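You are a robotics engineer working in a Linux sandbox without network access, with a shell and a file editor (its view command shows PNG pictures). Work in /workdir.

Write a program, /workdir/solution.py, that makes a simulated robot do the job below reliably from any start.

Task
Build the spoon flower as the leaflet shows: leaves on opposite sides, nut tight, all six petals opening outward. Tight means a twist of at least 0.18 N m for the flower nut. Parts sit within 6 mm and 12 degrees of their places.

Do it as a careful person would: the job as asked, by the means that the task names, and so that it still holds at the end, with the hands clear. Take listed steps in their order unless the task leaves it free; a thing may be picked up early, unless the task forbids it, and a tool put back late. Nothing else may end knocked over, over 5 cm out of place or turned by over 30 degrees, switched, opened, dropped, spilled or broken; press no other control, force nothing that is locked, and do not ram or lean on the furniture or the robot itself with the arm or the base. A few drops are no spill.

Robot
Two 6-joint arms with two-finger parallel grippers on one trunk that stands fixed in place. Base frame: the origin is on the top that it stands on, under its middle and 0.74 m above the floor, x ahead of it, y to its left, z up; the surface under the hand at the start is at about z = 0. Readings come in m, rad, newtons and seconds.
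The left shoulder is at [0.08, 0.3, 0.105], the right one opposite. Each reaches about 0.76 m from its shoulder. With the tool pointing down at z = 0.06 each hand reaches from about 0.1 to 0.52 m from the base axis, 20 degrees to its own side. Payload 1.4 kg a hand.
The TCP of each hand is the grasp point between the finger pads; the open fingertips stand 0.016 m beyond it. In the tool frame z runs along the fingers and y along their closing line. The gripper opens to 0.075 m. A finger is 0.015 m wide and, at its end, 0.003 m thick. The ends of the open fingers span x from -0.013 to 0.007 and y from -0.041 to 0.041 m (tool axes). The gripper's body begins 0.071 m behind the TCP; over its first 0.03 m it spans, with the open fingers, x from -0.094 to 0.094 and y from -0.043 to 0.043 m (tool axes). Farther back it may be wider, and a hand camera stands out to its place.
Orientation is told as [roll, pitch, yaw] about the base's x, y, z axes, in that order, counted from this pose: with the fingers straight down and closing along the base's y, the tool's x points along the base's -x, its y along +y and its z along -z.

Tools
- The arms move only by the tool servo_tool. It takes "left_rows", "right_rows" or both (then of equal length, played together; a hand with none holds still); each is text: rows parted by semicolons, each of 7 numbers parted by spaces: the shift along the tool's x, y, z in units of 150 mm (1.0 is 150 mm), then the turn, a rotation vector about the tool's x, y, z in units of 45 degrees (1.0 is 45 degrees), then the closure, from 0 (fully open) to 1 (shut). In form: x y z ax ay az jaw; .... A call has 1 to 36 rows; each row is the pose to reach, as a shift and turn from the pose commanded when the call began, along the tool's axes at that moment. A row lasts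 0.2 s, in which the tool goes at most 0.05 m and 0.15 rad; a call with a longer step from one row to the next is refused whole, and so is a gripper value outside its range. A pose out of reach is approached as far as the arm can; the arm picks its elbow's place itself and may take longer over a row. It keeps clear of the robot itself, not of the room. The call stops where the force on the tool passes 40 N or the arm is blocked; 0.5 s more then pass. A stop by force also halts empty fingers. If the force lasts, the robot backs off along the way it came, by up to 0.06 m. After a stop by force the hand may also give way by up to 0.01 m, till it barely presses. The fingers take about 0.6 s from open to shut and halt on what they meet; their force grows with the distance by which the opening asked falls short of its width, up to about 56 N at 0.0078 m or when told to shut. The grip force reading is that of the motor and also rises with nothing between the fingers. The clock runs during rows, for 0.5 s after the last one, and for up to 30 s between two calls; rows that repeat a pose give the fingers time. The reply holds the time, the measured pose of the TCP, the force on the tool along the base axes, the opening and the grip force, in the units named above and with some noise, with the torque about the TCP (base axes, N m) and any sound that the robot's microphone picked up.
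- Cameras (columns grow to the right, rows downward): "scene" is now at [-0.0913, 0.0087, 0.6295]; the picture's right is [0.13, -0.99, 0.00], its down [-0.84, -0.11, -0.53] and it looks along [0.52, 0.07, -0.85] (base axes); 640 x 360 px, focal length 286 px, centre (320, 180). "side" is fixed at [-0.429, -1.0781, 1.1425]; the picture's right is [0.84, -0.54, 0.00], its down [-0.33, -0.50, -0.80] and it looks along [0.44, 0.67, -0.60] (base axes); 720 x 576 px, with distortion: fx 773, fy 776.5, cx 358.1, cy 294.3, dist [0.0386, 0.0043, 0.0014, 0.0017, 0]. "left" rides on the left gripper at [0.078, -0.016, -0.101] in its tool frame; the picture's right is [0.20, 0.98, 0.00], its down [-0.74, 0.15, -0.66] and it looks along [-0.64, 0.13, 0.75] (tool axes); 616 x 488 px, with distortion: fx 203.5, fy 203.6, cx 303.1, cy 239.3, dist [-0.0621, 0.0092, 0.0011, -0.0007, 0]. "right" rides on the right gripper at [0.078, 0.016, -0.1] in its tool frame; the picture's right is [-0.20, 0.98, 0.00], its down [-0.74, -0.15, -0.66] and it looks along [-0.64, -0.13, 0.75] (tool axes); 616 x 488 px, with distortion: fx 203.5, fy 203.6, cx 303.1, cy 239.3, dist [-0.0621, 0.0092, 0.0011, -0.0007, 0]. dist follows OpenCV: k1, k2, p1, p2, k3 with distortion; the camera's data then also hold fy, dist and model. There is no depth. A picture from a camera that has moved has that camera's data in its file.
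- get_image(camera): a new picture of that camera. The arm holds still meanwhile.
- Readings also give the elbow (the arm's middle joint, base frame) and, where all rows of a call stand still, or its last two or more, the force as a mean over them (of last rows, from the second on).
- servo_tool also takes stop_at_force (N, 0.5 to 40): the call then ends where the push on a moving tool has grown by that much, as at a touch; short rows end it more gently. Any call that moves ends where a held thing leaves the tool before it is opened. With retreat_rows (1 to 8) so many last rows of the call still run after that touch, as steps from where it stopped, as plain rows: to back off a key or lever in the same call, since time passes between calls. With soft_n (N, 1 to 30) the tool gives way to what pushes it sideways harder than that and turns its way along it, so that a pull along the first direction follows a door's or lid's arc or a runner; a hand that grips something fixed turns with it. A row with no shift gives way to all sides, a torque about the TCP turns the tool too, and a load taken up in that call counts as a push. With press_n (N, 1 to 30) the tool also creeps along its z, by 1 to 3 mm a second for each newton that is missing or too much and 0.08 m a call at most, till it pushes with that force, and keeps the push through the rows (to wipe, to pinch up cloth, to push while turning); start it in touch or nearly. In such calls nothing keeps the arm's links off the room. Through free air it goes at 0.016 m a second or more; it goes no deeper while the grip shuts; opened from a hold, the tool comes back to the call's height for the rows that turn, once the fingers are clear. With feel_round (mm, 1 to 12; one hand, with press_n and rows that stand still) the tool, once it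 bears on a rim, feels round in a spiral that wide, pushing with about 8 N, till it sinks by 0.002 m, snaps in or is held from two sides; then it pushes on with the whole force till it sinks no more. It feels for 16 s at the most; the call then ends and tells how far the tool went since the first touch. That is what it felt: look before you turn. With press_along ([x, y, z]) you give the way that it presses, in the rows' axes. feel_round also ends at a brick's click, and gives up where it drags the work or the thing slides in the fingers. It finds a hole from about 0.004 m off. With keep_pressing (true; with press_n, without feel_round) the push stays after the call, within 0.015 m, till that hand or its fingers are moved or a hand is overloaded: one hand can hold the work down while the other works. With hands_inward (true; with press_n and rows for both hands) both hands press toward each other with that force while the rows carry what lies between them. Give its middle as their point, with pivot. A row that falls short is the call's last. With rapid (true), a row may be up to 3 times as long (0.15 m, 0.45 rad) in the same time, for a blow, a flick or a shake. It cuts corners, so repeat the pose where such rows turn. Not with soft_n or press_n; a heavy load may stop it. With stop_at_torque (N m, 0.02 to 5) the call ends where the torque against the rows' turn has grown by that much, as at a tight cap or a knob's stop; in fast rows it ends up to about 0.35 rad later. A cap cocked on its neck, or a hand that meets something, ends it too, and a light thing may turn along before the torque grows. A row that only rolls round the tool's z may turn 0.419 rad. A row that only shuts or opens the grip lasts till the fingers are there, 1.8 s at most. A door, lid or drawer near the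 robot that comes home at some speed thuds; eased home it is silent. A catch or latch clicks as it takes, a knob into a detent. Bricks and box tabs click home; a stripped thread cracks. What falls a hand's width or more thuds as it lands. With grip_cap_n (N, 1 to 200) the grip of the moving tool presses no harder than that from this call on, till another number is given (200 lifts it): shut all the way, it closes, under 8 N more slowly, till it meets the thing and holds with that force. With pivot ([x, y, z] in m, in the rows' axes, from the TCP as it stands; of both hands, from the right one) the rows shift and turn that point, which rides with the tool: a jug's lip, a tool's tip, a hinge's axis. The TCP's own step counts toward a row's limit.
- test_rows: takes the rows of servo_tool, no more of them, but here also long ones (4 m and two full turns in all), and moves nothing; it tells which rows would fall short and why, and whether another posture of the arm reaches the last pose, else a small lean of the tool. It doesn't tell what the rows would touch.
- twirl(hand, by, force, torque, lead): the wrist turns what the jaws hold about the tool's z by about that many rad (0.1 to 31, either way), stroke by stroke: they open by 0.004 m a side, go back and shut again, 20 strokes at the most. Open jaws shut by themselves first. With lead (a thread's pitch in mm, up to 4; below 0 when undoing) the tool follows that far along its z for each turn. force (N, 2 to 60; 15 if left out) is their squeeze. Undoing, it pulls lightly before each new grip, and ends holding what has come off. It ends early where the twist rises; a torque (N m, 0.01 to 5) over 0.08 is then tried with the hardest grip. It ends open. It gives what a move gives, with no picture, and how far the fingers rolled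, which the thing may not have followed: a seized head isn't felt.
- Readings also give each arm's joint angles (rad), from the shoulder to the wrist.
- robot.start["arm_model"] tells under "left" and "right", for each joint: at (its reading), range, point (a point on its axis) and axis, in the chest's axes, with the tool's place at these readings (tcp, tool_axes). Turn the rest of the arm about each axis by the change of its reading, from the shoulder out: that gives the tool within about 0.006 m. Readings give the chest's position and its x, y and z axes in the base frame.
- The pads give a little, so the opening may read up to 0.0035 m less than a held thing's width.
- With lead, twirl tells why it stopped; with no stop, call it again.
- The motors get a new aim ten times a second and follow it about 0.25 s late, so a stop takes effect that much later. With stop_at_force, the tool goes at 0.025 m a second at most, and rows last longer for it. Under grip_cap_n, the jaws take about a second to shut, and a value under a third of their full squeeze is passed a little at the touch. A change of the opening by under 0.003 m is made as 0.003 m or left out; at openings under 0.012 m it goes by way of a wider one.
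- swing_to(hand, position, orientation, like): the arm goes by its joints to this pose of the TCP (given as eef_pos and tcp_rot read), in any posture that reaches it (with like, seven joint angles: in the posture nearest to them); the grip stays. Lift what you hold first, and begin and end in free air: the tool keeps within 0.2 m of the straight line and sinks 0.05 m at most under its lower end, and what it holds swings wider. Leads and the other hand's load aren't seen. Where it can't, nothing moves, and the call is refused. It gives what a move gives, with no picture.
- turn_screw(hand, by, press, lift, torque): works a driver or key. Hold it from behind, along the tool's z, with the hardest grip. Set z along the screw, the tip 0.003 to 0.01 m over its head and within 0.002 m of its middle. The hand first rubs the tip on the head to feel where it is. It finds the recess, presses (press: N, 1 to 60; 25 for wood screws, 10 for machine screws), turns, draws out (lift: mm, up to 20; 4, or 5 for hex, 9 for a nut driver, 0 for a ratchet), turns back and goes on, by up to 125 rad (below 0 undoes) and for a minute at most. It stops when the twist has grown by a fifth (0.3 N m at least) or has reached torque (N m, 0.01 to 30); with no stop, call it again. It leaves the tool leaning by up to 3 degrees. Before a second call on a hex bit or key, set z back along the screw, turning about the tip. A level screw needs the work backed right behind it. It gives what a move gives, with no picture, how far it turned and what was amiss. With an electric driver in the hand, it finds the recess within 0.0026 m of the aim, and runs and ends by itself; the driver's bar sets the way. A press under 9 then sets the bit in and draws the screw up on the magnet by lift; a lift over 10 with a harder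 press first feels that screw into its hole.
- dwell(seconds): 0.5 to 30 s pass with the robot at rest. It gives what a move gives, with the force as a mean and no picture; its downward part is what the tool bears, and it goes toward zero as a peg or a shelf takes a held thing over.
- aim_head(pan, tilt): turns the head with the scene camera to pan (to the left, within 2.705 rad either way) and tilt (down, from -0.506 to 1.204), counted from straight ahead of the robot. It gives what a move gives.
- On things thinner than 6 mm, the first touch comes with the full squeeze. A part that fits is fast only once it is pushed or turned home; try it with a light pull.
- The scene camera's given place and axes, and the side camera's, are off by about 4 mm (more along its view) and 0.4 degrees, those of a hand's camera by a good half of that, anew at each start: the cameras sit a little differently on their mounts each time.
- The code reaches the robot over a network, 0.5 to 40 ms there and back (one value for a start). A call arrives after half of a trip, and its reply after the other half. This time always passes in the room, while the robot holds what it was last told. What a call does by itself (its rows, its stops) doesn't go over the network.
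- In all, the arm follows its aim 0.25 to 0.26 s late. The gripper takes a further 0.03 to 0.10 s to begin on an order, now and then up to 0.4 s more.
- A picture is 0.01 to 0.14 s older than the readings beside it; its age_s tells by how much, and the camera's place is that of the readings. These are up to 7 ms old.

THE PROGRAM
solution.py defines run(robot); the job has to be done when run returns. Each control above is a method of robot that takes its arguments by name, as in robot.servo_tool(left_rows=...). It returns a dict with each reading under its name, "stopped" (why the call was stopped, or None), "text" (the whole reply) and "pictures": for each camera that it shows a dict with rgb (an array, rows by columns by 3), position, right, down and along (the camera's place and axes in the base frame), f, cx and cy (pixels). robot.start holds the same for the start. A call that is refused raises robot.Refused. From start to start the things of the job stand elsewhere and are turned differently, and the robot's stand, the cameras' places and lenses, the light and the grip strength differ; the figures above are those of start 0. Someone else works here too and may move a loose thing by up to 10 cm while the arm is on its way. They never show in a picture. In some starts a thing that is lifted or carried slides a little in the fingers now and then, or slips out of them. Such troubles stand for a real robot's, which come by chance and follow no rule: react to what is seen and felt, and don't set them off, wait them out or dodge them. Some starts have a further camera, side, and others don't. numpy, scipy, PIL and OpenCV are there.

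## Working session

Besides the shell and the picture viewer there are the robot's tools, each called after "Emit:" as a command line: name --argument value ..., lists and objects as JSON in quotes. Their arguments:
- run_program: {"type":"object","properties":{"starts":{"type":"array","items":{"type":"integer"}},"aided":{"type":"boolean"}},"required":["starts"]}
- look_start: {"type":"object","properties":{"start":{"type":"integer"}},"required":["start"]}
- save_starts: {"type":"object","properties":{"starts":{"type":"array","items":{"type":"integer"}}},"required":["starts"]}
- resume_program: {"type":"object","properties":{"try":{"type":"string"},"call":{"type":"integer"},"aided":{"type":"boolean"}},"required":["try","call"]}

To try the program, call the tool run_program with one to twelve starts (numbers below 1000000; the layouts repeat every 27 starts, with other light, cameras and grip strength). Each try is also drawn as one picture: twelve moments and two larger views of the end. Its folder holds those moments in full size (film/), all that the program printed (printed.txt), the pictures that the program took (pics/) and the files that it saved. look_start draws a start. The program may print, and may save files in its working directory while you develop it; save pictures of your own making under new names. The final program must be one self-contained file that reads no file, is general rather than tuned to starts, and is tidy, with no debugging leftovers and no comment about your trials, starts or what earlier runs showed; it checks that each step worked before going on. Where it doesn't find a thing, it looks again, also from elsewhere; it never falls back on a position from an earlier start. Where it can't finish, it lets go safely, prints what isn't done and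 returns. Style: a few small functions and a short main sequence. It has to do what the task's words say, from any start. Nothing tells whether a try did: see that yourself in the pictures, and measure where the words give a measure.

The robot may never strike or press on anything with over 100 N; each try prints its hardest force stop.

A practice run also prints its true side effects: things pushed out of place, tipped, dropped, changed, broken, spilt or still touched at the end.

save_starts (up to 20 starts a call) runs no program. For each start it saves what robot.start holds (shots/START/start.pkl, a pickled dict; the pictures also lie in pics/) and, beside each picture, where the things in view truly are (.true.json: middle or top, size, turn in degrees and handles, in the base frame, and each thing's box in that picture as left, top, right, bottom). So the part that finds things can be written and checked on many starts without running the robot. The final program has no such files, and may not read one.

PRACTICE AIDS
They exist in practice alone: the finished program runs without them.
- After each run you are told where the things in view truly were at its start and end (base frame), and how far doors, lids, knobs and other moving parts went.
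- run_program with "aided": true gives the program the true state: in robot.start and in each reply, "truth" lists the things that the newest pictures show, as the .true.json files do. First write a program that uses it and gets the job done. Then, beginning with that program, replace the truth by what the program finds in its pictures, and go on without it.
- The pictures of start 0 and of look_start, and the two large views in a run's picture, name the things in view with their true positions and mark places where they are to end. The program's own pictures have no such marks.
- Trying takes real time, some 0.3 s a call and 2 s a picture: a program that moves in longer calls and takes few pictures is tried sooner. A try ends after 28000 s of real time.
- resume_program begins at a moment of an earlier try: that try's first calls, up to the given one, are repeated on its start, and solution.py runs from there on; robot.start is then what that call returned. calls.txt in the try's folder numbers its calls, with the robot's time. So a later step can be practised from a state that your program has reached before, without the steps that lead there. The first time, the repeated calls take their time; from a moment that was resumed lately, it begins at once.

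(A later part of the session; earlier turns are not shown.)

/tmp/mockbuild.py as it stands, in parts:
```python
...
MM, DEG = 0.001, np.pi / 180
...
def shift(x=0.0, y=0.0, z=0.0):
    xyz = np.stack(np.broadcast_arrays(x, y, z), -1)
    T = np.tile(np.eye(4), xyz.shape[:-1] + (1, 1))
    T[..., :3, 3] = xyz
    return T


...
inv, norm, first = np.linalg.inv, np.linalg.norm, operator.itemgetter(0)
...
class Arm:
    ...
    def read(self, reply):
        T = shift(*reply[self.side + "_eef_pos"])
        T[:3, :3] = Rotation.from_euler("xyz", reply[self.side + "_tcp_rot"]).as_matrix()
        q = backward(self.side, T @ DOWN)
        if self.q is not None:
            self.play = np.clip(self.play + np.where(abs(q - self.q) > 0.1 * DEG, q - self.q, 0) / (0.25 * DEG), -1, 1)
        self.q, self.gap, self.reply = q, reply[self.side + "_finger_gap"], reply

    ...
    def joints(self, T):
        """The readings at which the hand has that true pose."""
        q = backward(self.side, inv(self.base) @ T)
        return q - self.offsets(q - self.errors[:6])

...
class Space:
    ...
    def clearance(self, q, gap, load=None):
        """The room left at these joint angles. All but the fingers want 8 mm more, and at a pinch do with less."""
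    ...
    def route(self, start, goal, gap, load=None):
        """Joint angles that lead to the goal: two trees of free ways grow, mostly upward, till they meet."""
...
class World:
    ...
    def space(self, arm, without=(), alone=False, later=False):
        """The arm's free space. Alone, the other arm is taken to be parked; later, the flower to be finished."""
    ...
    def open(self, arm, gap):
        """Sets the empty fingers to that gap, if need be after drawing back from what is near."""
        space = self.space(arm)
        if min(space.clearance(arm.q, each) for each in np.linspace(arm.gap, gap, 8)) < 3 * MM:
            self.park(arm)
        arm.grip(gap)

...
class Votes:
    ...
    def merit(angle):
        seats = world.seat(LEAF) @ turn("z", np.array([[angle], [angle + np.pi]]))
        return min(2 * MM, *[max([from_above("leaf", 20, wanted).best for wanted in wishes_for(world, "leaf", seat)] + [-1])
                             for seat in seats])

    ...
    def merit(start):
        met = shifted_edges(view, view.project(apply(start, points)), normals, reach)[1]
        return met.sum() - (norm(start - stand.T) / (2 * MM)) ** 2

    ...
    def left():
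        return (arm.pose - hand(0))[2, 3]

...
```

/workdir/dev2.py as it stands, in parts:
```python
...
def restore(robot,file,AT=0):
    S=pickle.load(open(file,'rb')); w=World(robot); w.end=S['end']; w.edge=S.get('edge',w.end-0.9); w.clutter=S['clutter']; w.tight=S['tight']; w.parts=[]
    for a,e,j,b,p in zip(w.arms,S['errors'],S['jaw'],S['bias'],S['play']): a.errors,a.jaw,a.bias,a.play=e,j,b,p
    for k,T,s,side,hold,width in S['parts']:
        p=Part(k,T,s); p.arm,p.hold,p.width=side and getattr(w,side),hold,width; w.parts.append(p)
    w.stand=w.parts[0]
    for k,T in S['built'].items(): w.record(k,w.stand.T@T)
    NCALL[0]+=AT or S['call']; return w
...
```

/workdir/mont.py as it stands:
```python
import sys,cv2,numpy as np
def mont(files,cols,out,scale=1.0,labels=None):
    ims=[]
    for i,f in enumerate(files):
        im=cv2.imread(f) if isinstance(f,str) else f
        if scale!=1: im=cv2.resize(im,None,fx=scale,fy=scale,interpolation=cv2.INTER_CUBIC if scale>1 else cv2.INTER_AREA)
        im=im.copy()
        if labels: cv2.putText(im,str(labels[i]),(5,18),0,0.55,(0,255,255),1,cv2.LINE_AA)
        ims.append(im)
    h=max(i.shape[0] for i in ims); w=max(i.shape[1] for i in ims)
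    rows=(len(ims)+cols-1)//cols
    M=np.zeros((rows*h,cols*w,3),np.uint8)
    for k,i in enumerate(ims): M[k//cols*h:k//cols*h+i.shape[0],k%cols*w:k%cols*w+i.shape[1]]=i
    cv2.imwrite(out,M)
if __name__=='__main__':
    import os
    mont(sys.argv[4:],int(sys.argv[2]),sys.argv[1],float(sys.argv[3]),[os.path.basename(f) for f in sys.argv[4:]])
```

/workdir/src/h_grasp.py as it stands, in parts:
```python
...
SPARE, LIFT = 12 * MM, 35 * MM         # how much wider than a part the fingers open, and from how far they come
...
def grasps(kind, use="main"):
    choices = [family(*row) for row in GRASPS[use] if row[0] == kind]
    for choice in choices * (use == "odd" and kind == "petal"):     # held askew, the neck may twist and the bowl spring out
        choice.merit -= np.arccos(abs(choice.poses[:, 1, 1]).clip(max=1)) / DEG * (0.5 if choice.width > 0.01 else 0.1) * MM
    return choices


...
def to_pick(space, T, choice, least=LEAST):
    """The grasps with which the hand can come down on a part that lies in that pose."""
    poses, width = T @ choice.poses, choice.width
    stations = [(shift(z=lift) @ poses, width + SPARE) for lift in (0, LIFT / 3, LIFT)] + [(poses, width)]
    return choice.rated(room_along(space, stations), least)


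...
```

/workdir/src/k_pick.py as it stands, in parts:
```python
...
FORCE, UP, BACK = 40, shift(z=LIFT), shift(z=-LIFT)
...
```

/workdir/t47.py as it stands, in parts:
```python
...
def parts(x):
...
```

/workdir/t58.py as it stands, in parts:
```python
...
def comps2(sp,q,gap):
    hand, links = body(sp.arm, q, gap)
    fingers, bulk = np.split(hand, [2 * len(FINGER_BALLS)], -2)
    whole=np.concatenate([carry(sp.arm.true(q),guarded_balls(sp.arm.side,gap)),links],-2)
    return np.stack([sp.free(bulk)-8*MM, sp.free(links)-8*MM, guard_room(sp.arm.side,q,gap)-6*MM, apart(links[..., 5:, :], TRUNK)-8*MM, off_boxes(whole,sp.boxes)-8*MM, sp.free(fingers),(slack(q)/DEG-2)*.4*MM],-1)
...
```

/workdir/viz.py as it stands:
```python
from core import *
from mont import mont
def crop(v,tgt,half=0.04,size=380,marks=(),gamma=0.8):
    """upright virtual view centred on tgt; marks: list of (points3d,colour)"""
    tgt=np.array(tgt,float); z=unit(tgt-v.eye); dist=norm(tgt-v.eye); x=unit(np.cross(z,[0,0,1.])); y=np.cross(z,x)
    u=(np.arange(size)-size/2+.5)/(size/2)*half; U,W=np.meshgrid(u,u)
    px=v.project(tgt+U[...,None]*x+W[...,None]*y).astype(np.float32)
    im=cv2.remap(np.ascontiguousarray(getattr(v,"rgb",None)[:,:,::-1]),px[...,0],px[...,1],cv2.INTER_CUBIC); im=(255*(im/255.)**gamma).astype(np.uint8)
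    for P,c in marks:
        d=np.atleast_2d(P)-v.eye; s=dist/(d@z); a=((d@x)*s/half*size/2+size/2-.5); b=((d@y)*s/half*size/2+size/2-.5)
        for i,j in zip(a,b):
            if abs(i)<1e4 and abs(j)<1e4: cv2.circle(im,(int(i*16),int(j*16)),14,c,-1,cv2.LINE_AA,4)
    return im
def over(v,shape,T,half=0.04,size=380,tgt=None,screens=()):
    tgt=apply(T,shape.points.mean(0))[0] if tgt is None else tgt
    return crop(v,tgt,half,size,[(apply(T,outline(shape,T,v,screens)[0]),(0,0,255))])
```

Emit:
run_program --starts '[163,190,217,244]' --aided true

```text
start 163: the program ran to its end; ended at 699 s after 226 calls; force stops 0; side effects: sf petal5 on the floor; picture: runs/061_start163/film.png
truly, at the start (base frame, m): stem sleeve middle [0.334, 0.009, 0.018], turned -8.0 degrees; stem sleeve middle [0.257, 0.33, 0.018], turned -46.0 degrees; stem sleeve middle [0.244, 0.379, 0.018], turned 150.0 degrees; spoon leaf middle [0.294, 0.113, 0.026], turned -179.0 degrees; spoon leaf middle [0.184, 0.204, 0.012], turned 96.0 degrees; petal holder middle [0.482, 0.002, 0.009], turned 86.0 degrees; centre disc middle [0.13, 0.052, 0.004], turned 177.0 degrees; spoon petal middle [0.401, 0.487, 0.013], turned 44.0 degrees; spoon petal middle [0.493, 0.481, 0.011], turned 122.0 degrees; spoon petal middle [0.174, 0.569, 0.003], turned 161.0 degrees; spoon petal middle [0.409, 0.567, 0.011], turned -66.0 degrees; spoon petal middle [0.482, 0.332, 0.003], turned 60.0 degrees; spoon petal middle [0.468, 0.604, 0.0], turned -64.0 degrees; flower nut middle [0.18, 0.379, 0.013], turned 11.0 degrees; roller guard middle [0.368, -0.33, 0.106], turned -90.0 degrees; shaft nut middle [0.368, -0.33, 0.082], turned -90.0 degrees
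truly, at the end (base frame, m): stem sleeve middle [0.334, 0.009, 0.018], turned -8.0 degrees; stem sleeve middle [0.257, 0.33, 0.018], turned -46.0 degrees; stem sleeve middle [0.244, 0.379, 0.018], turned 150.0 degrees; spoon leaf middle [0.294, 0.113, 0.026], turned -179.0 degrees; spoon leaf middle [0.184, 0.204, 0.012], turned 96.0 degrees; petal holder middle [0.482, 0.002, 0.009], turned 86.0 degrees; centre disc middle [0.13, 0.052, 0.004], turned 177.0 degrees; spoon petal middle [0.401, 0.487, 0.013], turned 44.0 degrees; spoon petal middle [0.493, 0.481, 0.011], turned 122.0 degrees; spoon petal middle [0.174, 0.569, 0.003], turned 161.0 degrees; spoon petal middle [0.409, 0.567, 0.011], turned -66.0 degrees; spoon petal middle [0.482, 0.332, 0.003], turned 60.0 degrees; spoon petal middle [0.789, -0.465, -0.729], turned -87.0 degrees; flower nut middle [0.18, 0.379, 0.013], turned 11.0 degrees; petal board middle [0.37, 0.48, 0.012], turned -90.0 degrees; flower leaflet middle [0.641, 0.377, 0.133], turned -90.0 degrees
dev stop

start 190: the program ran to its end; ended at 509 s after 160 calls; force stops 0; side effects: none; picture: runs/061_start190/film.png
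truly, at the start (base frame, m): stem sleeve middle [0.334, 0.009, 0.018], turned -8.0 degrees; stem sleeve middle [0.257, 0.33, 0.018], turned -46.0 degrees; stem sleeve middle [0.244, 0.379, 0.018], turned 150.0 degrees; spoon leaf middle [0.294, 0.113, 0.026], turned -179.0 degrees; spoon leaf middle [0.184, 0.204, 0.012], turned 96.0 degrees; petal holder middle [0.482, 0.002, 0.009], turned 86.0 degrees; centre disc middle [0.13, 0.052, 0.004], turned 177.0 degrees; spoon petal middle [0.401, 0.487, 0.013], turned 44.0 degrees; spoon petal middle [0.493, 0.481, 0.011], turned 122.0 degrees; spoon petal middle [0.174, 0.569, 0.003], turned 161.0 degrees; spoon petal middle [0.409, 0.567, 0.011], turned -66.0 degrees; spoon petal middle [0.482, 0.332, 0.003], turned 60.0 degrees; spoon petal middle [0.468, 0.604, 0.0], turned -64.0 degrees; flower nut middle [0.18, 0.379, 0.013], turned 11.0 degrees; roller guard middle [0.368, -0.33, 0.106], turned -90.0 degrees; shaft nut middle [0.368, -0.33, 0.082], turned -90.0 degrees
truly, at the end (base frame, m): stem sleeve middle [0.334, 0.009, 0.018], turned -8.0 degrees; stem sleeve middle [0.257, 0.33, 0.018], turned -46.0 degrees; stem sleeve middle [0.244, 0.379, 0.018], turned 150.0 degrees; spoon leaf middle [0.294, 0.113, 0.026], turned -179.0 degrees; spoon leaf middle [0.184, 0.204, 0.012], turned 96.0 degrees; petal holder middle [0.482, 0.002, 0.009], turned 86.0 degrees; centre disc middle [0.13, 0.052, 0.004], turned 177.0 degrees; spoon petal middle [0.401, 0.487, 0.013], turned 44.0 degrees; spoon petal middle [0.493, 0.481, 0.011], turned 122.0 degrees; spoon petal middle [0.174, 0.569, 0.003], turned 161.0 degrees; spoon petal middle [0.409, 0.567, 0.011], turned -66.0 degrees; spoon petal middle [0.482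, 0.332, 0.003], turned 60.0 degrees; spoon petal middle [0.468, 0.604, 0.0], turned -64.0 degrees; flower nut middle [0.18, 0.379, 0.013], turned 11.0 degrees; guard nut middle [0.368, -0.378, 0.108], turned -90.0 degrees; roller guard middle [0.368, -0.33, 0.106], turned -90.0 degrees
dev stop

start 217: the program ran to its end; ended at 608 s after 203 calls; force stops 0; side effects: sf petal5 is still touched; picture: runs/061_start217/film.png
truly, at the start (base frame, m): stem sleeve middle [0.334, 0.009, 0.018], turned -8.0 degrees; stem sleeve middle [0.257, 0.33, 0.018], turned -46.0 degrees; stem sleeve middle [0.244, 0.379, 0.018], turned 150.0 degrees; spoon leaf middle [0.294, 0.113, 0.026], turned -179.0 degrees; spoon leaf middle [0.184, 0.204, 0.012], turned 96.0 degrees; petal holder middle [0.482, 0.002, 0.009], turned 86.0 degrees; centre disc middle [0.13, 0.052, 0.004], turned 177.0 degrees; spoon petal middle [0.401, 0.487, 0.013], turned 44.0 degrees; spoon petal middle [0.493, 0.481, 0.011], turned 122.0 degrees; spoon petal middle [0.174, 0.569, 0.003], turned 161.0 degrees; spoon petal middle [0.409, 0.567, 0.011], turned -66.0 degrees; spoon petal middle [0.482, 0.332, 0.003], turned 60.0 degrees; spoon petal middle [0.468, 0.604, 0.0], turned -64.0 degrees; flower nut middle [0.18, 0.379, 0.013], turned 11.0 degrees; roller guard middle [0.368, -0.33, 0.106], turned -90.0 degrees; shaft nut middle [0.368, -0.33, 0.082], turned -90.0 degrees
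truly, at the end (base frame, m): stem sleeve middle [0.334, 0.009, 0.018], turned -8.0 degrees; stem sleeve middle [0.257, 0.33, 0.018], turned -46.0 degrees; stem sleeve middle [0.244, 0.379, 0.018], turned 150.0 degrees; spoon leaf middle [0.294, 0.113, 0.026], turned -179.0 degrees; spoon leaf middle [0.184, 0.204, 0.012], turned 96.0 degrees; petal holder middle [0.482, 0.002, 0.009], turned 86.0 degrees; centre disc middle [0.13, 0.052, 0.004], turned 177.0 degrees; spoon petal middle [0.401, 0.487, 0.013], turned 44.0 degrees; spoon petal middle [0.493, 0.481, 0.011], turned 122.0 degrees; spoon petal middle [0.174, 0.569, 0.003], turned 161.0 degrees; spoon petal middle [0.409, 0.567, 0.011], turned -66.0 degrees; spoon petal middle [0.482, 0.332, 0.003], turned 60.0 degrees; spoon petal middle [0.476, 0.611, 0.017], turned -117.0 degrees; flower nut middle [0.18, 0.379, 0.013], turned 11.0 degrees; petal board middle [0.37, 0.48, 0.012], turned -90.0 degrees; flower stand middle [0.36, 0.295, 0.095], turned -90.0 degrees
dev stop

start 244: the program ran to its end; ended at 644 s after 210 calls; force stops 0; side effects: none; picture: runs/061_start244/film.png
truly, at the start (base frame, m): stem sleeve middle [0.334, 0.009, 0.018], turned -8.0 degrees; stem sleeve middle [0.257, 0.33, 0.018], turned -46.0 degrees; stem sleeve middle [0.244, 0.379, 0.018], turned 150.0 degrees; spoon leaf middle [0.294, 0.113, 0.026], turned -179.0 degrees; spoon leaf middle [0.184, 0.204, 0.012], turned 96.0 degrees; petal holder middle [0.482, 0.002, 0.009], turned 86.0 degrees; centre disc middle [0.13, 0.052, 0.004], turned 177.0 degrees; spoon petal middle [0.401, 0.487, 0.013], turned 44.0 degrees; spoon petal middle [0.493, 0.481, 0.011], turned 122.0 degrees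; spoon petal middle [0.174, 0.569, 0.003], turned 161.0 degrees; spoon petal middle [0.409, 0.567, 0.011], turned -66.0 degrees; spoon petal middle [0.482, 0.332, 0.003], turned 60.0 degrees; spoon petal middle [0.468, 0.604, 0.0], turned -64.0 degrees; flower nut middle [0.18, 0.379, 0.013], turned 11.0 degrees; roller guard middle [0.368, -0.33, 0.106], turned -90.0 degrees; shaft nut middle [0.368, -0.33, 0.082], turned -90.0 degrees
truly, at the end (base frame, m): stem sleeve middle [0.334, 0.009, 0.018], turned -8.0 degrees; stem sleeve middle [0.257, 0.33, 0.018], turned -46.0 degrees; stem sleeve middle [0.244, 0.379, 0.018], turned 150.0 degrees; spoon leaf middle [0.294, 0.113, 0.026], turned -179.0 degrees; spoon leaf middle [0.184, 0.204, 0.012], turned 96.0 degrees; petal holder middle [0.482, 0.002, 0.009], turned 86.0 degrees; centre disc middle [0.13, 0.052, 0.004], turned 177.0 degrees; spoon petal middle [0.401, 0.487, 0.013], turned 44.0 degrees; spoon petal middle [0.493, 0.481, 0.011], turned 122.0 degrees; spoon petal middle [0.174, 0.569, 0.003], turned 161.0 degrees; spoon petal middle [0.409, 0.567, 0.011], turned -66.0 degrees; spoon petal middle [0.482, 0.332, 0.003], turned 60.0 degrees; spoon petal middle [0.191, -0.047, 0.003], turned 109.0 degrees; flower nut middle [0.18, 0.379, 0.013], turned 11.0 degrees; wire spool middle [0.38, -0.2, 0.068], turned -90.0 degrees; guard nut middle [0.368, -0.378, 0.108], turned -90.0 degrees
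dev stop
```

```bash
cd /workdir && for s in 163 190 217 244; do echo == $s; grep -v -E "closer|found|near|tour|fixtures" runs/061_start$s/log.txt | cut -c1-260; done
```

```text
== 163
  547 c205 v59 SURVEY stand [357.91 294.84   0.13] yaw -91 ho55/1/0 pe78/1/0 pe70/2/0 pe69/1/0 pe67/1/0 pe66/2/0 le83/1/0 le76/2/-0 sl79/1/0 sl77/1/0 sl77/2/0 di81/2/0 nu81/1/0 pe50/3/1 539
  547 c205 v59 WAYS [(6, np.float64(-15.1)), (37, np.float64(-18.0)), (40, np.float64(-23.8)), (43, np.float64(-32.5)), (47, np.float64(-37.7)), (52, np.float64(-47.8))]
  548 c205 v59   better place left 1
  548 c205 v59   take left petal [464.13 605.5   -0.92] tilt 11 rel 47 merit -16.7
  564 c223 v61    TOLD before 60 gap 49.0 ([0.468, 0.604, 0.0], -64.0, 41) force [0.6, 1.0, 0.7]
  565 c225 v62    TOLD after 61 gap 0.0 ([0.409, 0.567, 0.011], -66.0, 50) force [-0.6, 0.3, 0.8]
  565 c225 v62 FAILED in close_on the petal is not in the left hand as it should be ['close_on', 'check_hold'] [66 67] []
  565 c225 v62 EXP failed the petal is not in the left hand as it should be
  566 c226 v63    TOLD end 62 gap 0.0 ([0.409, 0.567, 0.011], -66.0, 50) force [-0.6, 0.3, 0.8]
  566 c226 v63 END [] False cpu 224 MB 463
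== 190
  369 c156 v47 SURVEY stand [357.38 294.79   0.13] yaw -90 ho57/0/0 pe75/1/0 pe68/1/0 pe67/1/0 pe65/2/2 pe54/2/1 pe54/2/1 le83/1/-0 le80/1/1 sl79/1/0 sl79/1/0 sl77/1/0 di81/1/0 nu82/1/0 361
  369 c156 v47 WAYS [(6, np.float64(-13.3)), (37, np.float64(-14.6)), (40, np.float64(-23.2)), (43, np.float64(-32.7)), (47, np.float64(-39.2)), (52, np.float64(-49.2))]
  371 c156 v47   better place left 2
  371 c156 v47   take left petal [464.43 605.54  -1.16] tilt 49 rel 78 merit -12.3
  389 c159 v47 FAILED in take no free way for the left arm ['take', 'move', 'follow', 'route'] [33 35 35 39 41 36 40 41] []
  389 c159 v47 EXP failed no free way for the left arm
  390 c160 v48    TOLD end 47 gap 16.9 ([0.401, 0.487, 0.013], 44.0, 58) force [-1.0, -0.7, -1.2]
  390 c160 v48 END [] False cpu 122 MB 424
== 217
  406 c181 v53 SURVEY stand [357.05 295.06   0.21] yaw -89 ho63/0/0 pe77/1/0 pe73/1/0 pe69/1/0 pe67/2/0 pe58/1/1 pe54/2/0 le83/1/1 le79/1/-0 sl80/1/0 sl77/1/0 sl77/1/0 di83/2/0 nu79/1/0 398
  407 c181 v53 WAYS [(6, np.float64(-10.0)), (37, np.float64(-15.5)), (40, np.float64(-20.9)), (43, np.float64(-34.2)), (47, np.float64(-34.8)), (52, np.float64(-45.4))]
  409 c181 v53   better place left 2
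  409 c181 v53   take left petal [463.97 605.53  -0.37] tilt 11 rel 47 merit -12.9
  428 c200 v55    TOLD before 54 gap 49.0 ([0.468, 0.604, 0.0], -64.0, 41) force [0.6, 1.8, 0.2]
  429 c202 v56    TOLD after 55 gap 7.6 ([0.476, 0.611, 0.017], -117.0, 72) force [-0.8, -1.0, 0.9]
  429 c202 v56 FAILED in close_on the petal is not in the left hand as it should be ['close_on', 'check_hold'] [67 68] []
  429 c202 v56 EXP failed the petal is not in the left hand as it should be
  430 c203 v57    TOLD end 56 gap 7.6 ([0.476, 0.611, 0.017], -117.0, 72) force [-0.8, -1.0, 0.9]
  430 c203 v57 END [] False cpu 123 MB 457
== 244
  398 c173 v49 SURVEY stand [357.17 295.07   0.19] yaw -91 ho58/0/0 pe78/0/0 pe71/1/1 pe70/2/3 pe64/1/0 pe62/1/0 pe59/2/1 le82/1/1 le81/1/-0 sl79/1/0 sl78/1/0 sl76/1/0 di83/1/0 nu78/0/0 391
  399 c173 v49 WAYS [(6, np.float64(-14.3)), (37, np.float64(-18.2)), (40, np.float64(-23.4)), (43, np.float64(-36.4)), (47, np.float64(-36.8)), (52, np.float64(-47.2))]
  402 c173 v49   better place left 3
  402 c173 v49   take left petal [464.39 605.44  -0.88] tilt 48 rel 78 merit -13.2
  428 c189 v51    TOLD before 50 gap 17.0 ([0.468, 0.604, 0.0], -68.0, 41) force [-0.8, -2.0, 1.1]
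  429 c191 v52    TOLD after 51 gap 1.9 ([0.46, 0.601, 0.006], -109.0, 41) force [-1.0, -1.1, 0.5]
  429 c191 v52    closed [74 74] gap 1.9 moved [-0.18  2.41  1.3   0.79  0.06 -0.46] miss [-0.17  0.    1.11]
  430 c192 v52   put left [214.56 -78.94   6.38]
  446 c201 v53    TOLD put 52 gap 17.7 ([0.191, -0.047, 0.003], 109.0, 58) force [-1.7, 1.5, -0.8]
  446 c201 v53 believed [ 0.18 -0.05  0.  ] 141.8850269438885
  446 c201 v53   take left petal [181.29 -53.03   3.16] tilt 2 rel 56 merit 7.9
  453 c209 v54 FAILED in close_on the petal is no longer where it was ['close_on'] [16 14] []
  453 c209 v54 EXP failed the petal is no longer where it was
  453 c210 v55    TOLD end 54 gap 47.7 ([0.191, -0.047, 0.003], 109.0, 58) force [-0.9, 2.2, -1.4]
  453 c210 v55 END [] False cpu 136 MB 448
```

```bash
cd /workdir && cat src/f_room.py && cat src/e_arm.py
```

```text
# ---------------------------------------------------------------- keeping clear of things

def chain(p, q, radius, n):
    """Balls (x, y, z, radius) along a line, from millimetres."""
    return np.c_[np.linspace(p, q, n), np.full(n, radius)] * MM


def finger_balls():
    balls = []
    for z in (14.5, 10, 4, -3, -12, -24, -40, -58):
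        radius, back = 1.5 + (16 - z) * 0.116, -8.5 - (16 - z) * 0.89
        balls.append(chain((6.5 - radius, radius, z), (back + radius, radius, z), radius, 5))
    return np.vstack(balls)


FINGER_BALLS = finger_balls()
HAND_BALLS = np.vstack([chain((-16, y, -90), (-86, y, -90), 25, 4) for y in (-25, 0, 25)]
                       + [chain((-44, 0, -125), (-44, 0, -170), 35, 2), chain((0, 0, -130), (70, 0, -130), 14, 4)])
LENS_BALL = np.array([[92, 20, -120, 24]]) * MM
COARSE = np.r_[0:2 * len(FINGER_BALLS):7, -len(HAND_BALLS) - 1:0]     # enough of the hand's balls to keep other links off
LINK_BALLS = {1: chain((0, 0, 60), (0, 0, 264), 42, 5), 2: np.r_[chain((0, -18, 0), (0, 18, 0), 45, 2),
              chain((-60, 0, 50), (-60, 0, 245), 38, 5)],
              3: np.r_[chain((0, 0, 37), (0, 0, 74), 45, 2), chain((-40, 0, 74), (-70, 0, 74), 31, 2)]}
TRUNK = np.vstack([chain((0, 0, 0), (0, 0, 30), 57, 2), chain((0, 0, 80), (-120, 0, 450), 26, 12),
                   chain((75, -300, 105), (75, 300, 105), 48, 2)])
POSTS = np.vstack([chain((60, y, 20), (60, y, 105), 45, 3) for y in (-300, 300)])
# The robot's own guard against collisions takes some pieces to be larger than they are.
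KNUCKLES = chain((-84, 28, -49), (11, 28, -49), 2, 4)
UPPER_ARM = chain((0, 0, 0), (0, 0, 264), 43, 9)
BERTH = np.outer(np.repeat([15, 38, 8], [5, 7, 4]), [0, 0, 0, MM])      # added to the links, between the arms
FEET = np.array([[(13, y - 113, -58), (107, y + 113, 58)] for y in (-300, 300)]) * MM


def carry(T, balls):
    centres = apply(T, balls[:, :3])
    return np.concatenate([centres, np.broadcast_to(balls[:, 3:], centres.shape[:-1] + (1,))], -1)


def hand_balls(side, gap):
    finger = FINGER_BALLS + [0, gap / 2, 0, 0]
    return np.vstack([finger, finger * [1, -1, 1, 1], HAND_BALLS, LENS_BALL * [1, 1 if side == "right" else -1, 1, 1]])


def guarded_balls(side, gap):
    """The hand as the guard takes it."""
    knuckles = KNUCKLES + [0, gap / 2, 0, 0]
    return np.r_[knuckles, knuckles * [1, -1, 1, 1], hand_balls(side, gap)[COARSE]]


def body(arm, q, gap):
    """Balls that cover the hand, and others that cover the arm."""
    hand = arm.true(q)
    F = frames(arm.side, backward(arm.side, hand))
    links = np.concatenate([carry(F[j], balls) for j, balls in LINK_BALLS.items()], -2)
    return carry(hand, hand_balls(arm.side, gap)), links


def apart(balls, others):
    """The least distance between two sets of balls."""
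    a, b = np.float32(balls[..., :, None, :]), np.float32(others[..., None, :, :])
    return (np.sqrt(sum((a[..., k] - b[..., k]) ** 2 for k in range(3))) - a[..., 3] - b[..., 3]).min((-1, -2))


def off_boxes(balls, boxes):
    """The least distance of the balls from the boxes, each given by two corners."""
    beyond = np.maximum(boxes[:, 0] - balls[..., None, :3], balls[..., None, :3] - boxes[:, 1]).clip(0)
    return (np.sqrt(np.einsum("...k,...k", beyond, beyond).min(-1)) - balls[..., 3]).min(-1)


def guard_room(side, q, gap):
    """How far the hand is from where the guard would stop it at the trunk, the feet or its own upper arm."""
    F = frames(side, q)
    hand = carry(F[-1], guarded_balls(side, gap))
    trunk = apart(hand, TRUNK)
    hand[..., -1, 3] -= 10 * MM
    return np.min([trunk, apart(hand, carry(F[1], UPPER_ARM)), off_boxes(hand, FEET)], 0)


class Space:
    """The free space of one arm beside the other one at those joint angles, the points of things, barred boxes and the bench."""

    def __init__(self, arm, q, points, boxes, bench_end):
        self.arm, self.boxes, self.end, other = arm, np.array(boxes), bench_end, arm.other
        self.tree = cKDTree(points, balanced_tree=False, compact_nodes=False)
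        hand, links = carry(other.true(q), guarded_balls(other.side, other.gap)), body(other, q, other.gap)[1]
        self.other, self.guarded = np.r_[hand, links], np.r_[hand, links + BERTH]

    def free(self, balls):
        """How far the balls are from the things and from the bench."""
        distance = self.tree.query(balls[..., :3], distance_upper_bound=balls[..., 3].max(initial=0) + 0.04)[0]
        return (np.minimum(distance, np.maximum(balls[..., 2], balls[..., 1] - self.end)) - balls[..., 3]).min(-1)

    def clearance(self, q, gap, load=None):
        """The room left at these joint angles. All but the fingers want 8 mm more, and at a pinch do with less."""
        hand, links = body(self.arm, q, gap)
        fingers, bulk = np.split(hand, [2 * len(FINGER_BALLS)], -2)
        hand = carry(self.arm.true(q), guarded_balls(self.arm.side, gap))
        whole, wide = (np.concatenate([hand, rest], -2) for rest in (links, links + BERTH))
        room = [self.free(bulk), self.free(links), guard_room(self.arm.side, q, gap) + 2 * MM, apart(links[..., 5:, :], TRUNK),
                apart(wide, self.guarded) - 2 * MM, off_boxes(whole, self.boxes)]
        room = np.min(room, 0) - 8 * MM
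        room = np.minimum(np.maximum(room, np.minimum(0.4 * room, room + 4 * MM)), self.free(fingers))
        if load is not None:
            load = carry(self.arm.true(q), load)
            few = load[..., ::5, :]
            room = np.min([room, self.free(load), off_boxes(few, np.r_[FEET, self.boxes]), apart(few, np.r_[TRUNK, self.other])], 0)
        return room

    def advance(self, a, b, gap, load, ends, margin):
        """How far the straight way between joint angles stays clear by the margin, or near its ends by what they have."""
        q = np.linspace(a, b, 2 + int(abs(b - a).max() / 0.04))
        tips = forward(self.arm.side, q)[:, :3, 3]
        need = np.min([np.minimum(room - MM + 12 * margin * norm(tips - tip, axis=1), margin) for tip, room in ends], 0)
        for at in range(0, len(q), 12):
            some = q[at:at + 12]
            tight = np.flatnonzero((self.clearance(some, gap, load) < need[at:at + 12]) | (slack(some) < min(0, slack(a)) - 0.005))
            if len(tight):
                return q[max(0, at + tight[0] - 2)]
        return b

    def route(self, start, goal, gap, load=None):
        """Joint angles that lead to the goal: two trees of free ways grow, mostly upward, till they meet."""
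        side, pair = self.arm.side, np.array([start, goal])
        ends = list(zip(forward(side, pair)[:, :3, 3], self.clearance(pair, gap, load)))
        for margin in (15 * MM, 8 * MM, 2 * MM) if ends[1][1] > -8 * MM and slack(goal) > 0 else ():
            advance = functools.partial(self.advance, gap=gap, load=load, ends=ends, margin=margin)
            trees, new = [[[start]], [[goal]]], [start]
            for attempt in range(200):
                grown, facing = trees[attempt % 2], trees[1 - attempt % 2]
                if attempt:
                    way = grown[RNG.integers(len(grown)) * RNG.integers(2)]
                    raised = shift(*RNG.normal(0, 0.02 + attempt * 5e-4, 2), RNG.uniform(0.02, 0.2)) @ forward(side, way[-1])
                    aim = np.clip(backward(side, raised) + RNG.normal(0, attempt * 3e-3, 6), LOW + 0.1, HIGH - 0.1)
                    new = way + [advance(way[-1], aim)]
                    if norm(new[-1] - way[-1]) < 0.05:
                        continue
                    grown.append(new)
                rest = min(facing, key=lambda way: norm(way[-1] - new[-1]))
                end = advance(rest[-1], new[-1])
                if end is new[-1]:
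                    way = (new + rest[::-1])[::1 - 2 * (attempt % 2)]
                    for i in range(len(way)):
                        far = next((k for k in range(len(way) - 1, i + 1, -1) if advance(way[i], way[k]) is way[k]), i + 1)
                        del way[i + 1:far]
                    return way[1:]
                if norm(end - rest[-1]) > 0.05:
                    facing.append(rest + [end])
        raise Blocked(f"no free way for the {side} arm")
# ---------------------------------------------------------------- arms

WIGGLE = np.array([0.4, 0.42, -0.7, 0.8, 0.8, 0.8]) * DEG   # twice this, to and fro, just frees the joints from friction
STIFFNESS = np.array([80, 80, 80, 10, 10, 10])              # of the joints, in N m per rad


class Arm:
    """An arm, with the model that turns its readings into true poses."""

    def __init__(self, robot, side):
        self.robot, self.side, self.other = robot, side, None
        self.errors, self.play = ERROR_MEAN.copy(), np.zeros(6)
        self.q, self.jaw = None, 0.0
        self.refused = []               # joint angles that it was not allowed to reach
        self.read(robot.start)
        self.resume()

    def read(self, reply):
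        T = shift(*reply[self.side + "_eef_pos"])
        T[:3, :3] = Rotation.from_euler("xyz", reply[self.side + "_tcp_rot"]).as_matrix()
        q = backward(self.side, T @ DOWN)
        if self.q is not None:
            self.play = np.clip(self.play + np.where(abs(q - self.q) > 0.1 * DEG, q - self.q, 0) / (0.25 * DEG), -1, 1)
        self.q, self.gap, self.reply = q, reply[self.side + "_finger_gap"], reply

    def halted(self, reply):
        """Takes the pose in that reply to be the commanded one, till the next way through free air makes sure of it."""
        self.read(reply)
        self.command, self.bias, self.sure = forward(self.side, self.q), np.zeros(6), False

    def resume(self):
        """Makes the present pose the commanded one."""
        self.halted(self.reply)
        angles = Rotation.from_matrix((self.command @ DOWN)[:3, :3]).as_euler("xyz")
        with contextlib.suppress(self.robot.Refused):
            self.read(self.robot.swing_to(hand=self.side, position=self.command[:3, 3].tolist(), orientation=angles.tolist()))
            self.sure = True

    @property
    def base(self):
        return shift(*SHOULDER[self.side]) @ twist(self.errors[13:19]) @ shift(*-SHOULDER[self.side])

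    def mount(self):
        return MOUNT[self.side] @ twist(self.errors[-6:])

    def offsets(self, q):
        return self.errors[:6] + self.errors[12] * sag(self.side, q)

    def true(self, q):
        return self.base @ forward(self.side, q + self.offsets(q))

    @property
    def pose(self):
        return self.true(self.q - self.errors[6:12] * self.play)

    def joints(self, T):
        """The readings at which the hand has that true pose."""
        q = backward(self.side, inv(self.base) @ T)
        return q - self.offsets(q - self.errors[:6])

    def send(self, path, **options):
        """Commands one set of joint angles a row."""
        for at in range(0, len(path), 36):
            poses = forward(self.side, np.clip(path[at:at + 36], LOW, HIGH))
            rows = [np.r_[untwist(T) / np.repeat([0.15, np.pi / 4], 3), self.jaw] for T in inv(self.command) @ poses]
            text = "; ".join(" ".join(f"{x:.7f}" for x in row) for row in rows)
            self.read(self.robot.servo_tool(**{self.side + "_rows": text}, **options))
            self.command = poses[-1]
            stop, short = self.reply["stopped"], any("out of reach" in key for key in self.reply)
            self.refused += [path[-1]] * short
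            if stop:
                self.other.halted(self.reply)
            if stop or short:
                self.resume()
                raise Failed(f"the {self.side} arm {stop}") if stop else Blocked(f"the {self.side} arm fell short")

    def steps(self, goal, stride=1.0):
        """The way from here to these joint angles, cut into rows."""
        T = forward(self.side, np.linspace(self.q, goal, 12))
        moves = np.array([untwist(step) for step in inv(T[:-1]) @ T[1:]])
        size = 11 * max(norm(moves[:, :3], axis=1).max() / 0.04, norm(moves[:, 3:], axis=1).max() / 0.125)
        return np.linspace(self.q, goal, int(size / stride) + 2)

    def travel(self, goal, clearance=None):
        """Goes straight to these joint angles, slowly where there is little room, and leads by as much as friction holds back."""
        rows = self.steps(goal)
        room = ndimage.minimum_filter1d(clearance(rows), 3) if clearance else np.ones(len(rows))
        time = np.cumsum(0.03 / room.clip(0.008, 0.03))
        share = np.interp(np.linspace(time[0], time[-1], int(time[-1] - time[0]) + 2), time, np.linspace(0, 1, len(rows)))
        lead = np.clip(goal - self.q, -abs(WIGGLE), abs(WIGGLE)) - self.bias
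        self.send(self.q + np.outer(np.r_[share, 1, 1], goal - self.q) + lead, rapid=True)
        if not self.sure and room[-1] > 12 * MM:
            self.resume()

    def wiggle(self, path, strength=2.3, fade=4):
        """Follows the path with a slight tremble, which frees the joints from friction and then dies away."""
        if slack(path[-1]) < 0:
            raise Failed(f"the {self.side} arm does not reach that far")
        sizes = np.r_[np.full(len(path), strength), np.linspace(strength, 1.4, fade + 1)[1:], 0]
        path = np.array(list(path) + [path[-1]] * (fade + 1))
        size = WIGGLE + [0, abs(sag(self.side, path[-1])[1]), 0, 0, 0, 0]     # a loaded shoulder has more friction
        self.send(path - self.bias + np.outer(sizes * (-1.0) ** np.arange(-len(sizes), 0), size), rapid=True)
        self.play = np.zeros(6)

    def settle(self, T, within=0.6 * MM, tries=3):
        """Brings the hand, in free air, exactly to a pose nearby."""
        for _ in range(tries):
            q = self.joints(T)
            self.wiggle(self.steps(q, 0.3)[1:], 3.1, 10)
            self.bias = np.clip(self.bias + 0.5 * (self.q - q), -1.6 * DEG, 1.6 * DEG)
            if norm((self.pose - T)[:3, 3]) < within:
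                break
        self.sure &= abs(self.bias).max() < 1.6 * DEG

    def glide(self, start, end, step=2 * MM, strength=2.3):
        """Moves the hand slowly along a straight line."""
        move = untwist(inv(start) @ end)
        n = max(2, int(np.ceil(max(norm(move[:3]) / step, norm(move[3:]) / (15 * step)))))
        self.wiggle(self.joints(np.array([start @ twist(move * (i + 1) / n) for i in range(n)])), strength)

    def press(self, T, point, force):
        """With the hand in that pose, pushes a point of it straight down for a moment.
        A command that merely lay lower would push it sideways as well."""
        q = self.joints(T)
        give = (adjoint(shift(*-point)) @ jacobian(self.side, q))[2] / STIFFNESS
        self.wiggle(q - np.outer(force * np.minimum(np.arange(1, 10) / 4, 1), give))
        self.send([self.q])

    def grip(self, gap, force=200):
        """Opens the fingers to that gap, or for 0 shuts them with that force."""
        self.jaw = float(np.clip(1 - gap / 0.075, 0, 1))
        self.send([backward(self.side, self.command)] * (2 if gap else 6), grip_cap_n=force)
```

```bash
cd /workdir && grep -h -B1 -E "closed .* gap (3[6-9]|4[0-9]|5[0-9])\." runs/05*/log.txt runs/060*/log.txt | grep -A1 "petal" | grep -v '^--' | cut -c1-200 | head -20; ls runs/061_start190; cat t58.py; cat show.py | head -40
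```

```text
calls.txt
end.pkl
fail159.pkl
film
film.png
log.txt
pics
printed.txt
solution.py
survey0.pkl
view0.pkl
view1.pkl
view10.pkl
view11.pkl
view12.pkl
view13.pkl
view14.pkl
view15.pkl
view16.pkl
view17.pkl
view18.pkl
view19.pkl
view2.pkl
view20.pkl
view21.pkl
view22.pkl
view23.pkl
view24.pkl
view25.pkl
view26.pkl
view27.pkl
view28.pkl
view29.pkl
view3.pkl
view30.pkl
view31.pkl
view32.pkl
view33.pkl
view34.pkl
view35.pkl
view36.pkl
view37.pkl
view38.pkl
view39.pkl
view4.pkl
view40.pkl
view41.pkl
view42.pkl
view43.pkl
view44.pkl
view45.pkl
view46.pkl
view47.pkl
view5.pkl
view6.pkl
view7.pkl
view8.pkl
view9.pkl
from t40 import *
def comps2(sp,q,gap):
    hand, links = body(sp.arm, q, gap)
    fingers, bulk = np.split(hand, [2 * len(FINGER_BALLS)], -2)
    whole=np.concatenate([carry(sp.arm.true(q),guarded_balls(sp.arm.side,gap)),links],-2)
    return np.stack([sp.free(bulk)-8*MM, sp.free(links)-8*MM, guard_room(sp.arm.side,q,gap)-6*MM, apart(links[..., 5:, :], TRUNK)-8*MM, off_boxes(whole,sp.boxes)-8*MM, sp.free(fingers),(slack(q)/DEG-2)*.4*MM],-1)
w=restore(sys.argv[1]); print(w.end,w.stand.T[:3,3])
for p in w.parts[3:]:
    print(p.kind,(p.middle/MM).round(),np.arccos(p.T[2,2])/DEG,heading(p.T[:3,2])/DEG,p.score,ease(w,p)/MM)
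    if ease(w,p)>-0.01: continue
    for arm in w.arms:
        sp=w.space(arm,[p],alone=True)
        for ch in grasps(p.kind)+grasps(p.kind,'other')+grasps(p.kind,'odd'):
            P=p.T@ch.poses; C=np.min([comps2(sp,arm.joints(shift(z=l)@P),ch.width+SPARE) for l in (0,LIFT/3,LIFT)],0)
            for i in np.argsort(-C.min(1))[:2]:
                print('   ',arm.side,ch.width,'bulk links guard linkT inside fing slack',(C[i]/MM).clip(-99,99).round(),'tilt',round(np.arccos(-P[i,2,2])/DEG),'q',(arm.joints(P[i])/DEG).round())
"""overlay the world's belief on recorded views: show.py RUN first last [half] [cols]; each view is drawn with the state recorded at the following view"""
from data import *
from viz import crop
from mont import mont
import sys
def load_view(folder,n):
    p,a,b,e,S=pickle.load(open(f'{folder}/view{n}.pkl','rb')); w=restore(S); arm=a and getattr(w,a[0])
    v=View(dict(p,rgb=cv2.imdecode(p['rgb'],1)),arm,b); v.n=n
    for q in w.parts:
        if q.arm: q.T=q.arm.pose@q.hold
    return w,v
def folder_of(r): return glob.glob(f'/workdir/runs/{r}')[0]
if __name__=='__main__':
    f=folder_of(sys.argv[1]); half=float(sys.argv[4]) if len(sys.argv)>4 else 0.03; I=[];L=[]
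    for n in range(int(sys.argv[2]),int(sys.argv[3])+1):
        w,v=load_view(f,n); held=[p for p in w.parts if p.arm]
        c=held[0].middle if held and held[0].kind!='petal' else apply(held[0].T,[0,0,0.02])[0] if held else apply(w.stand.T,[0,0,0.17])[0]
        I.append(crop(v,c,half,300,[(apply(p.T,outline(p.shape,p.T,v)[0]),(0,0,255) if p.arm else (0,255,0)) for p in w.parts if p.arm or p is w.stand])); L.append(f'{n} {v.arm.side} {norm(v.eye-c):.2f}')
    mont(I,int(sys.argv[5]) if len(sys.argv)>5 else 4,'/workdir/v/a.png',1,L)
```

```bash
cd /workdir && cat > t76.py <<'E'
from show import *
exec(open('t58.py').read().split('w=restore')[0].split('\n',1)[1])
w=restore('runs/061_start190/fail159.pkl'); p=min(w.parts[3:],key=lambda p:norm(p.middle-[.465,.606,0]))
print('end',w.end,w.left.q/DEG,w.left.gap)
arm=w.left; sp=w.space(arm,[p],alone=True); sp2=w.space(arm)
ch=[c for c in grasps('petal','odd') if c.width<0.01][0]
c=to_pick(sp,p.T,ch)
for i in range(min(12,len(c.poses))):
    P=p.T@c.poses[i]; C=np.min([comps2(sp,arm.joints(shift(z=l)@P),ch.width+SPARE) for l in (0,LIFT/3,LIFT)],0)
    q=arm.joints(UP@P); t=time.time()
    try: r=len(sp2.route(arm.q,q,ch.width+SPARE))
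    except Blocked: r=None
    print(round(c.merit[i]/MM,1),(C/MM).clip(-99,99).round(),'ask',round(np.arccos(abs(c.poses[i,1,1]))/DEG),'tilt',round(np.arccos(-P[2,2])/DEG),'q',(arm.joints(P)/DEG).round(),'goal room',round(sp2.clearance(q,ch.width+SPARE)/MM,1),'route',r,round(time.time()-t))
E
OMP_NUM_THREADS=1 timeout 400 python3 t76.py; python3 - <<'E'
import cv2
a=cv2.imread('/workdir/runs/061_start244/film.png'); print(a.shape)
E
```

```text
end 0.61 [ 25.27 -20.07  75.07  79.91  -0.48  -0.36] 0.0169
-13.3 [-3.  7. 99. 99. 11.  5.  1.] ask 45 tilt 75 q [  60.   56.   96.  -15.   68. -114.] goal room 1.2 route None 3
-15.7 [-5. 34. 99. 99.  2.  3.  3.] ask 45 tilt 49 q [  55.   39.  104.    4.   36. -109.] goal room 2.1 route None 3
-17.2 [-6.  3. 99. 99.  8.  4.  3.] ask 45 tilt 59 q [  58.   45.  102.   -2.   49. -108.] goal room 6.4 route None 3
-23.9 [-8.  1. 99. 99. 13.  6.  2.] ask 45 tilt 70 q [  60.   52.   98.   -9.   62. -110.] goal room 3.8 route None 3
(1000, 1280, 3)
```

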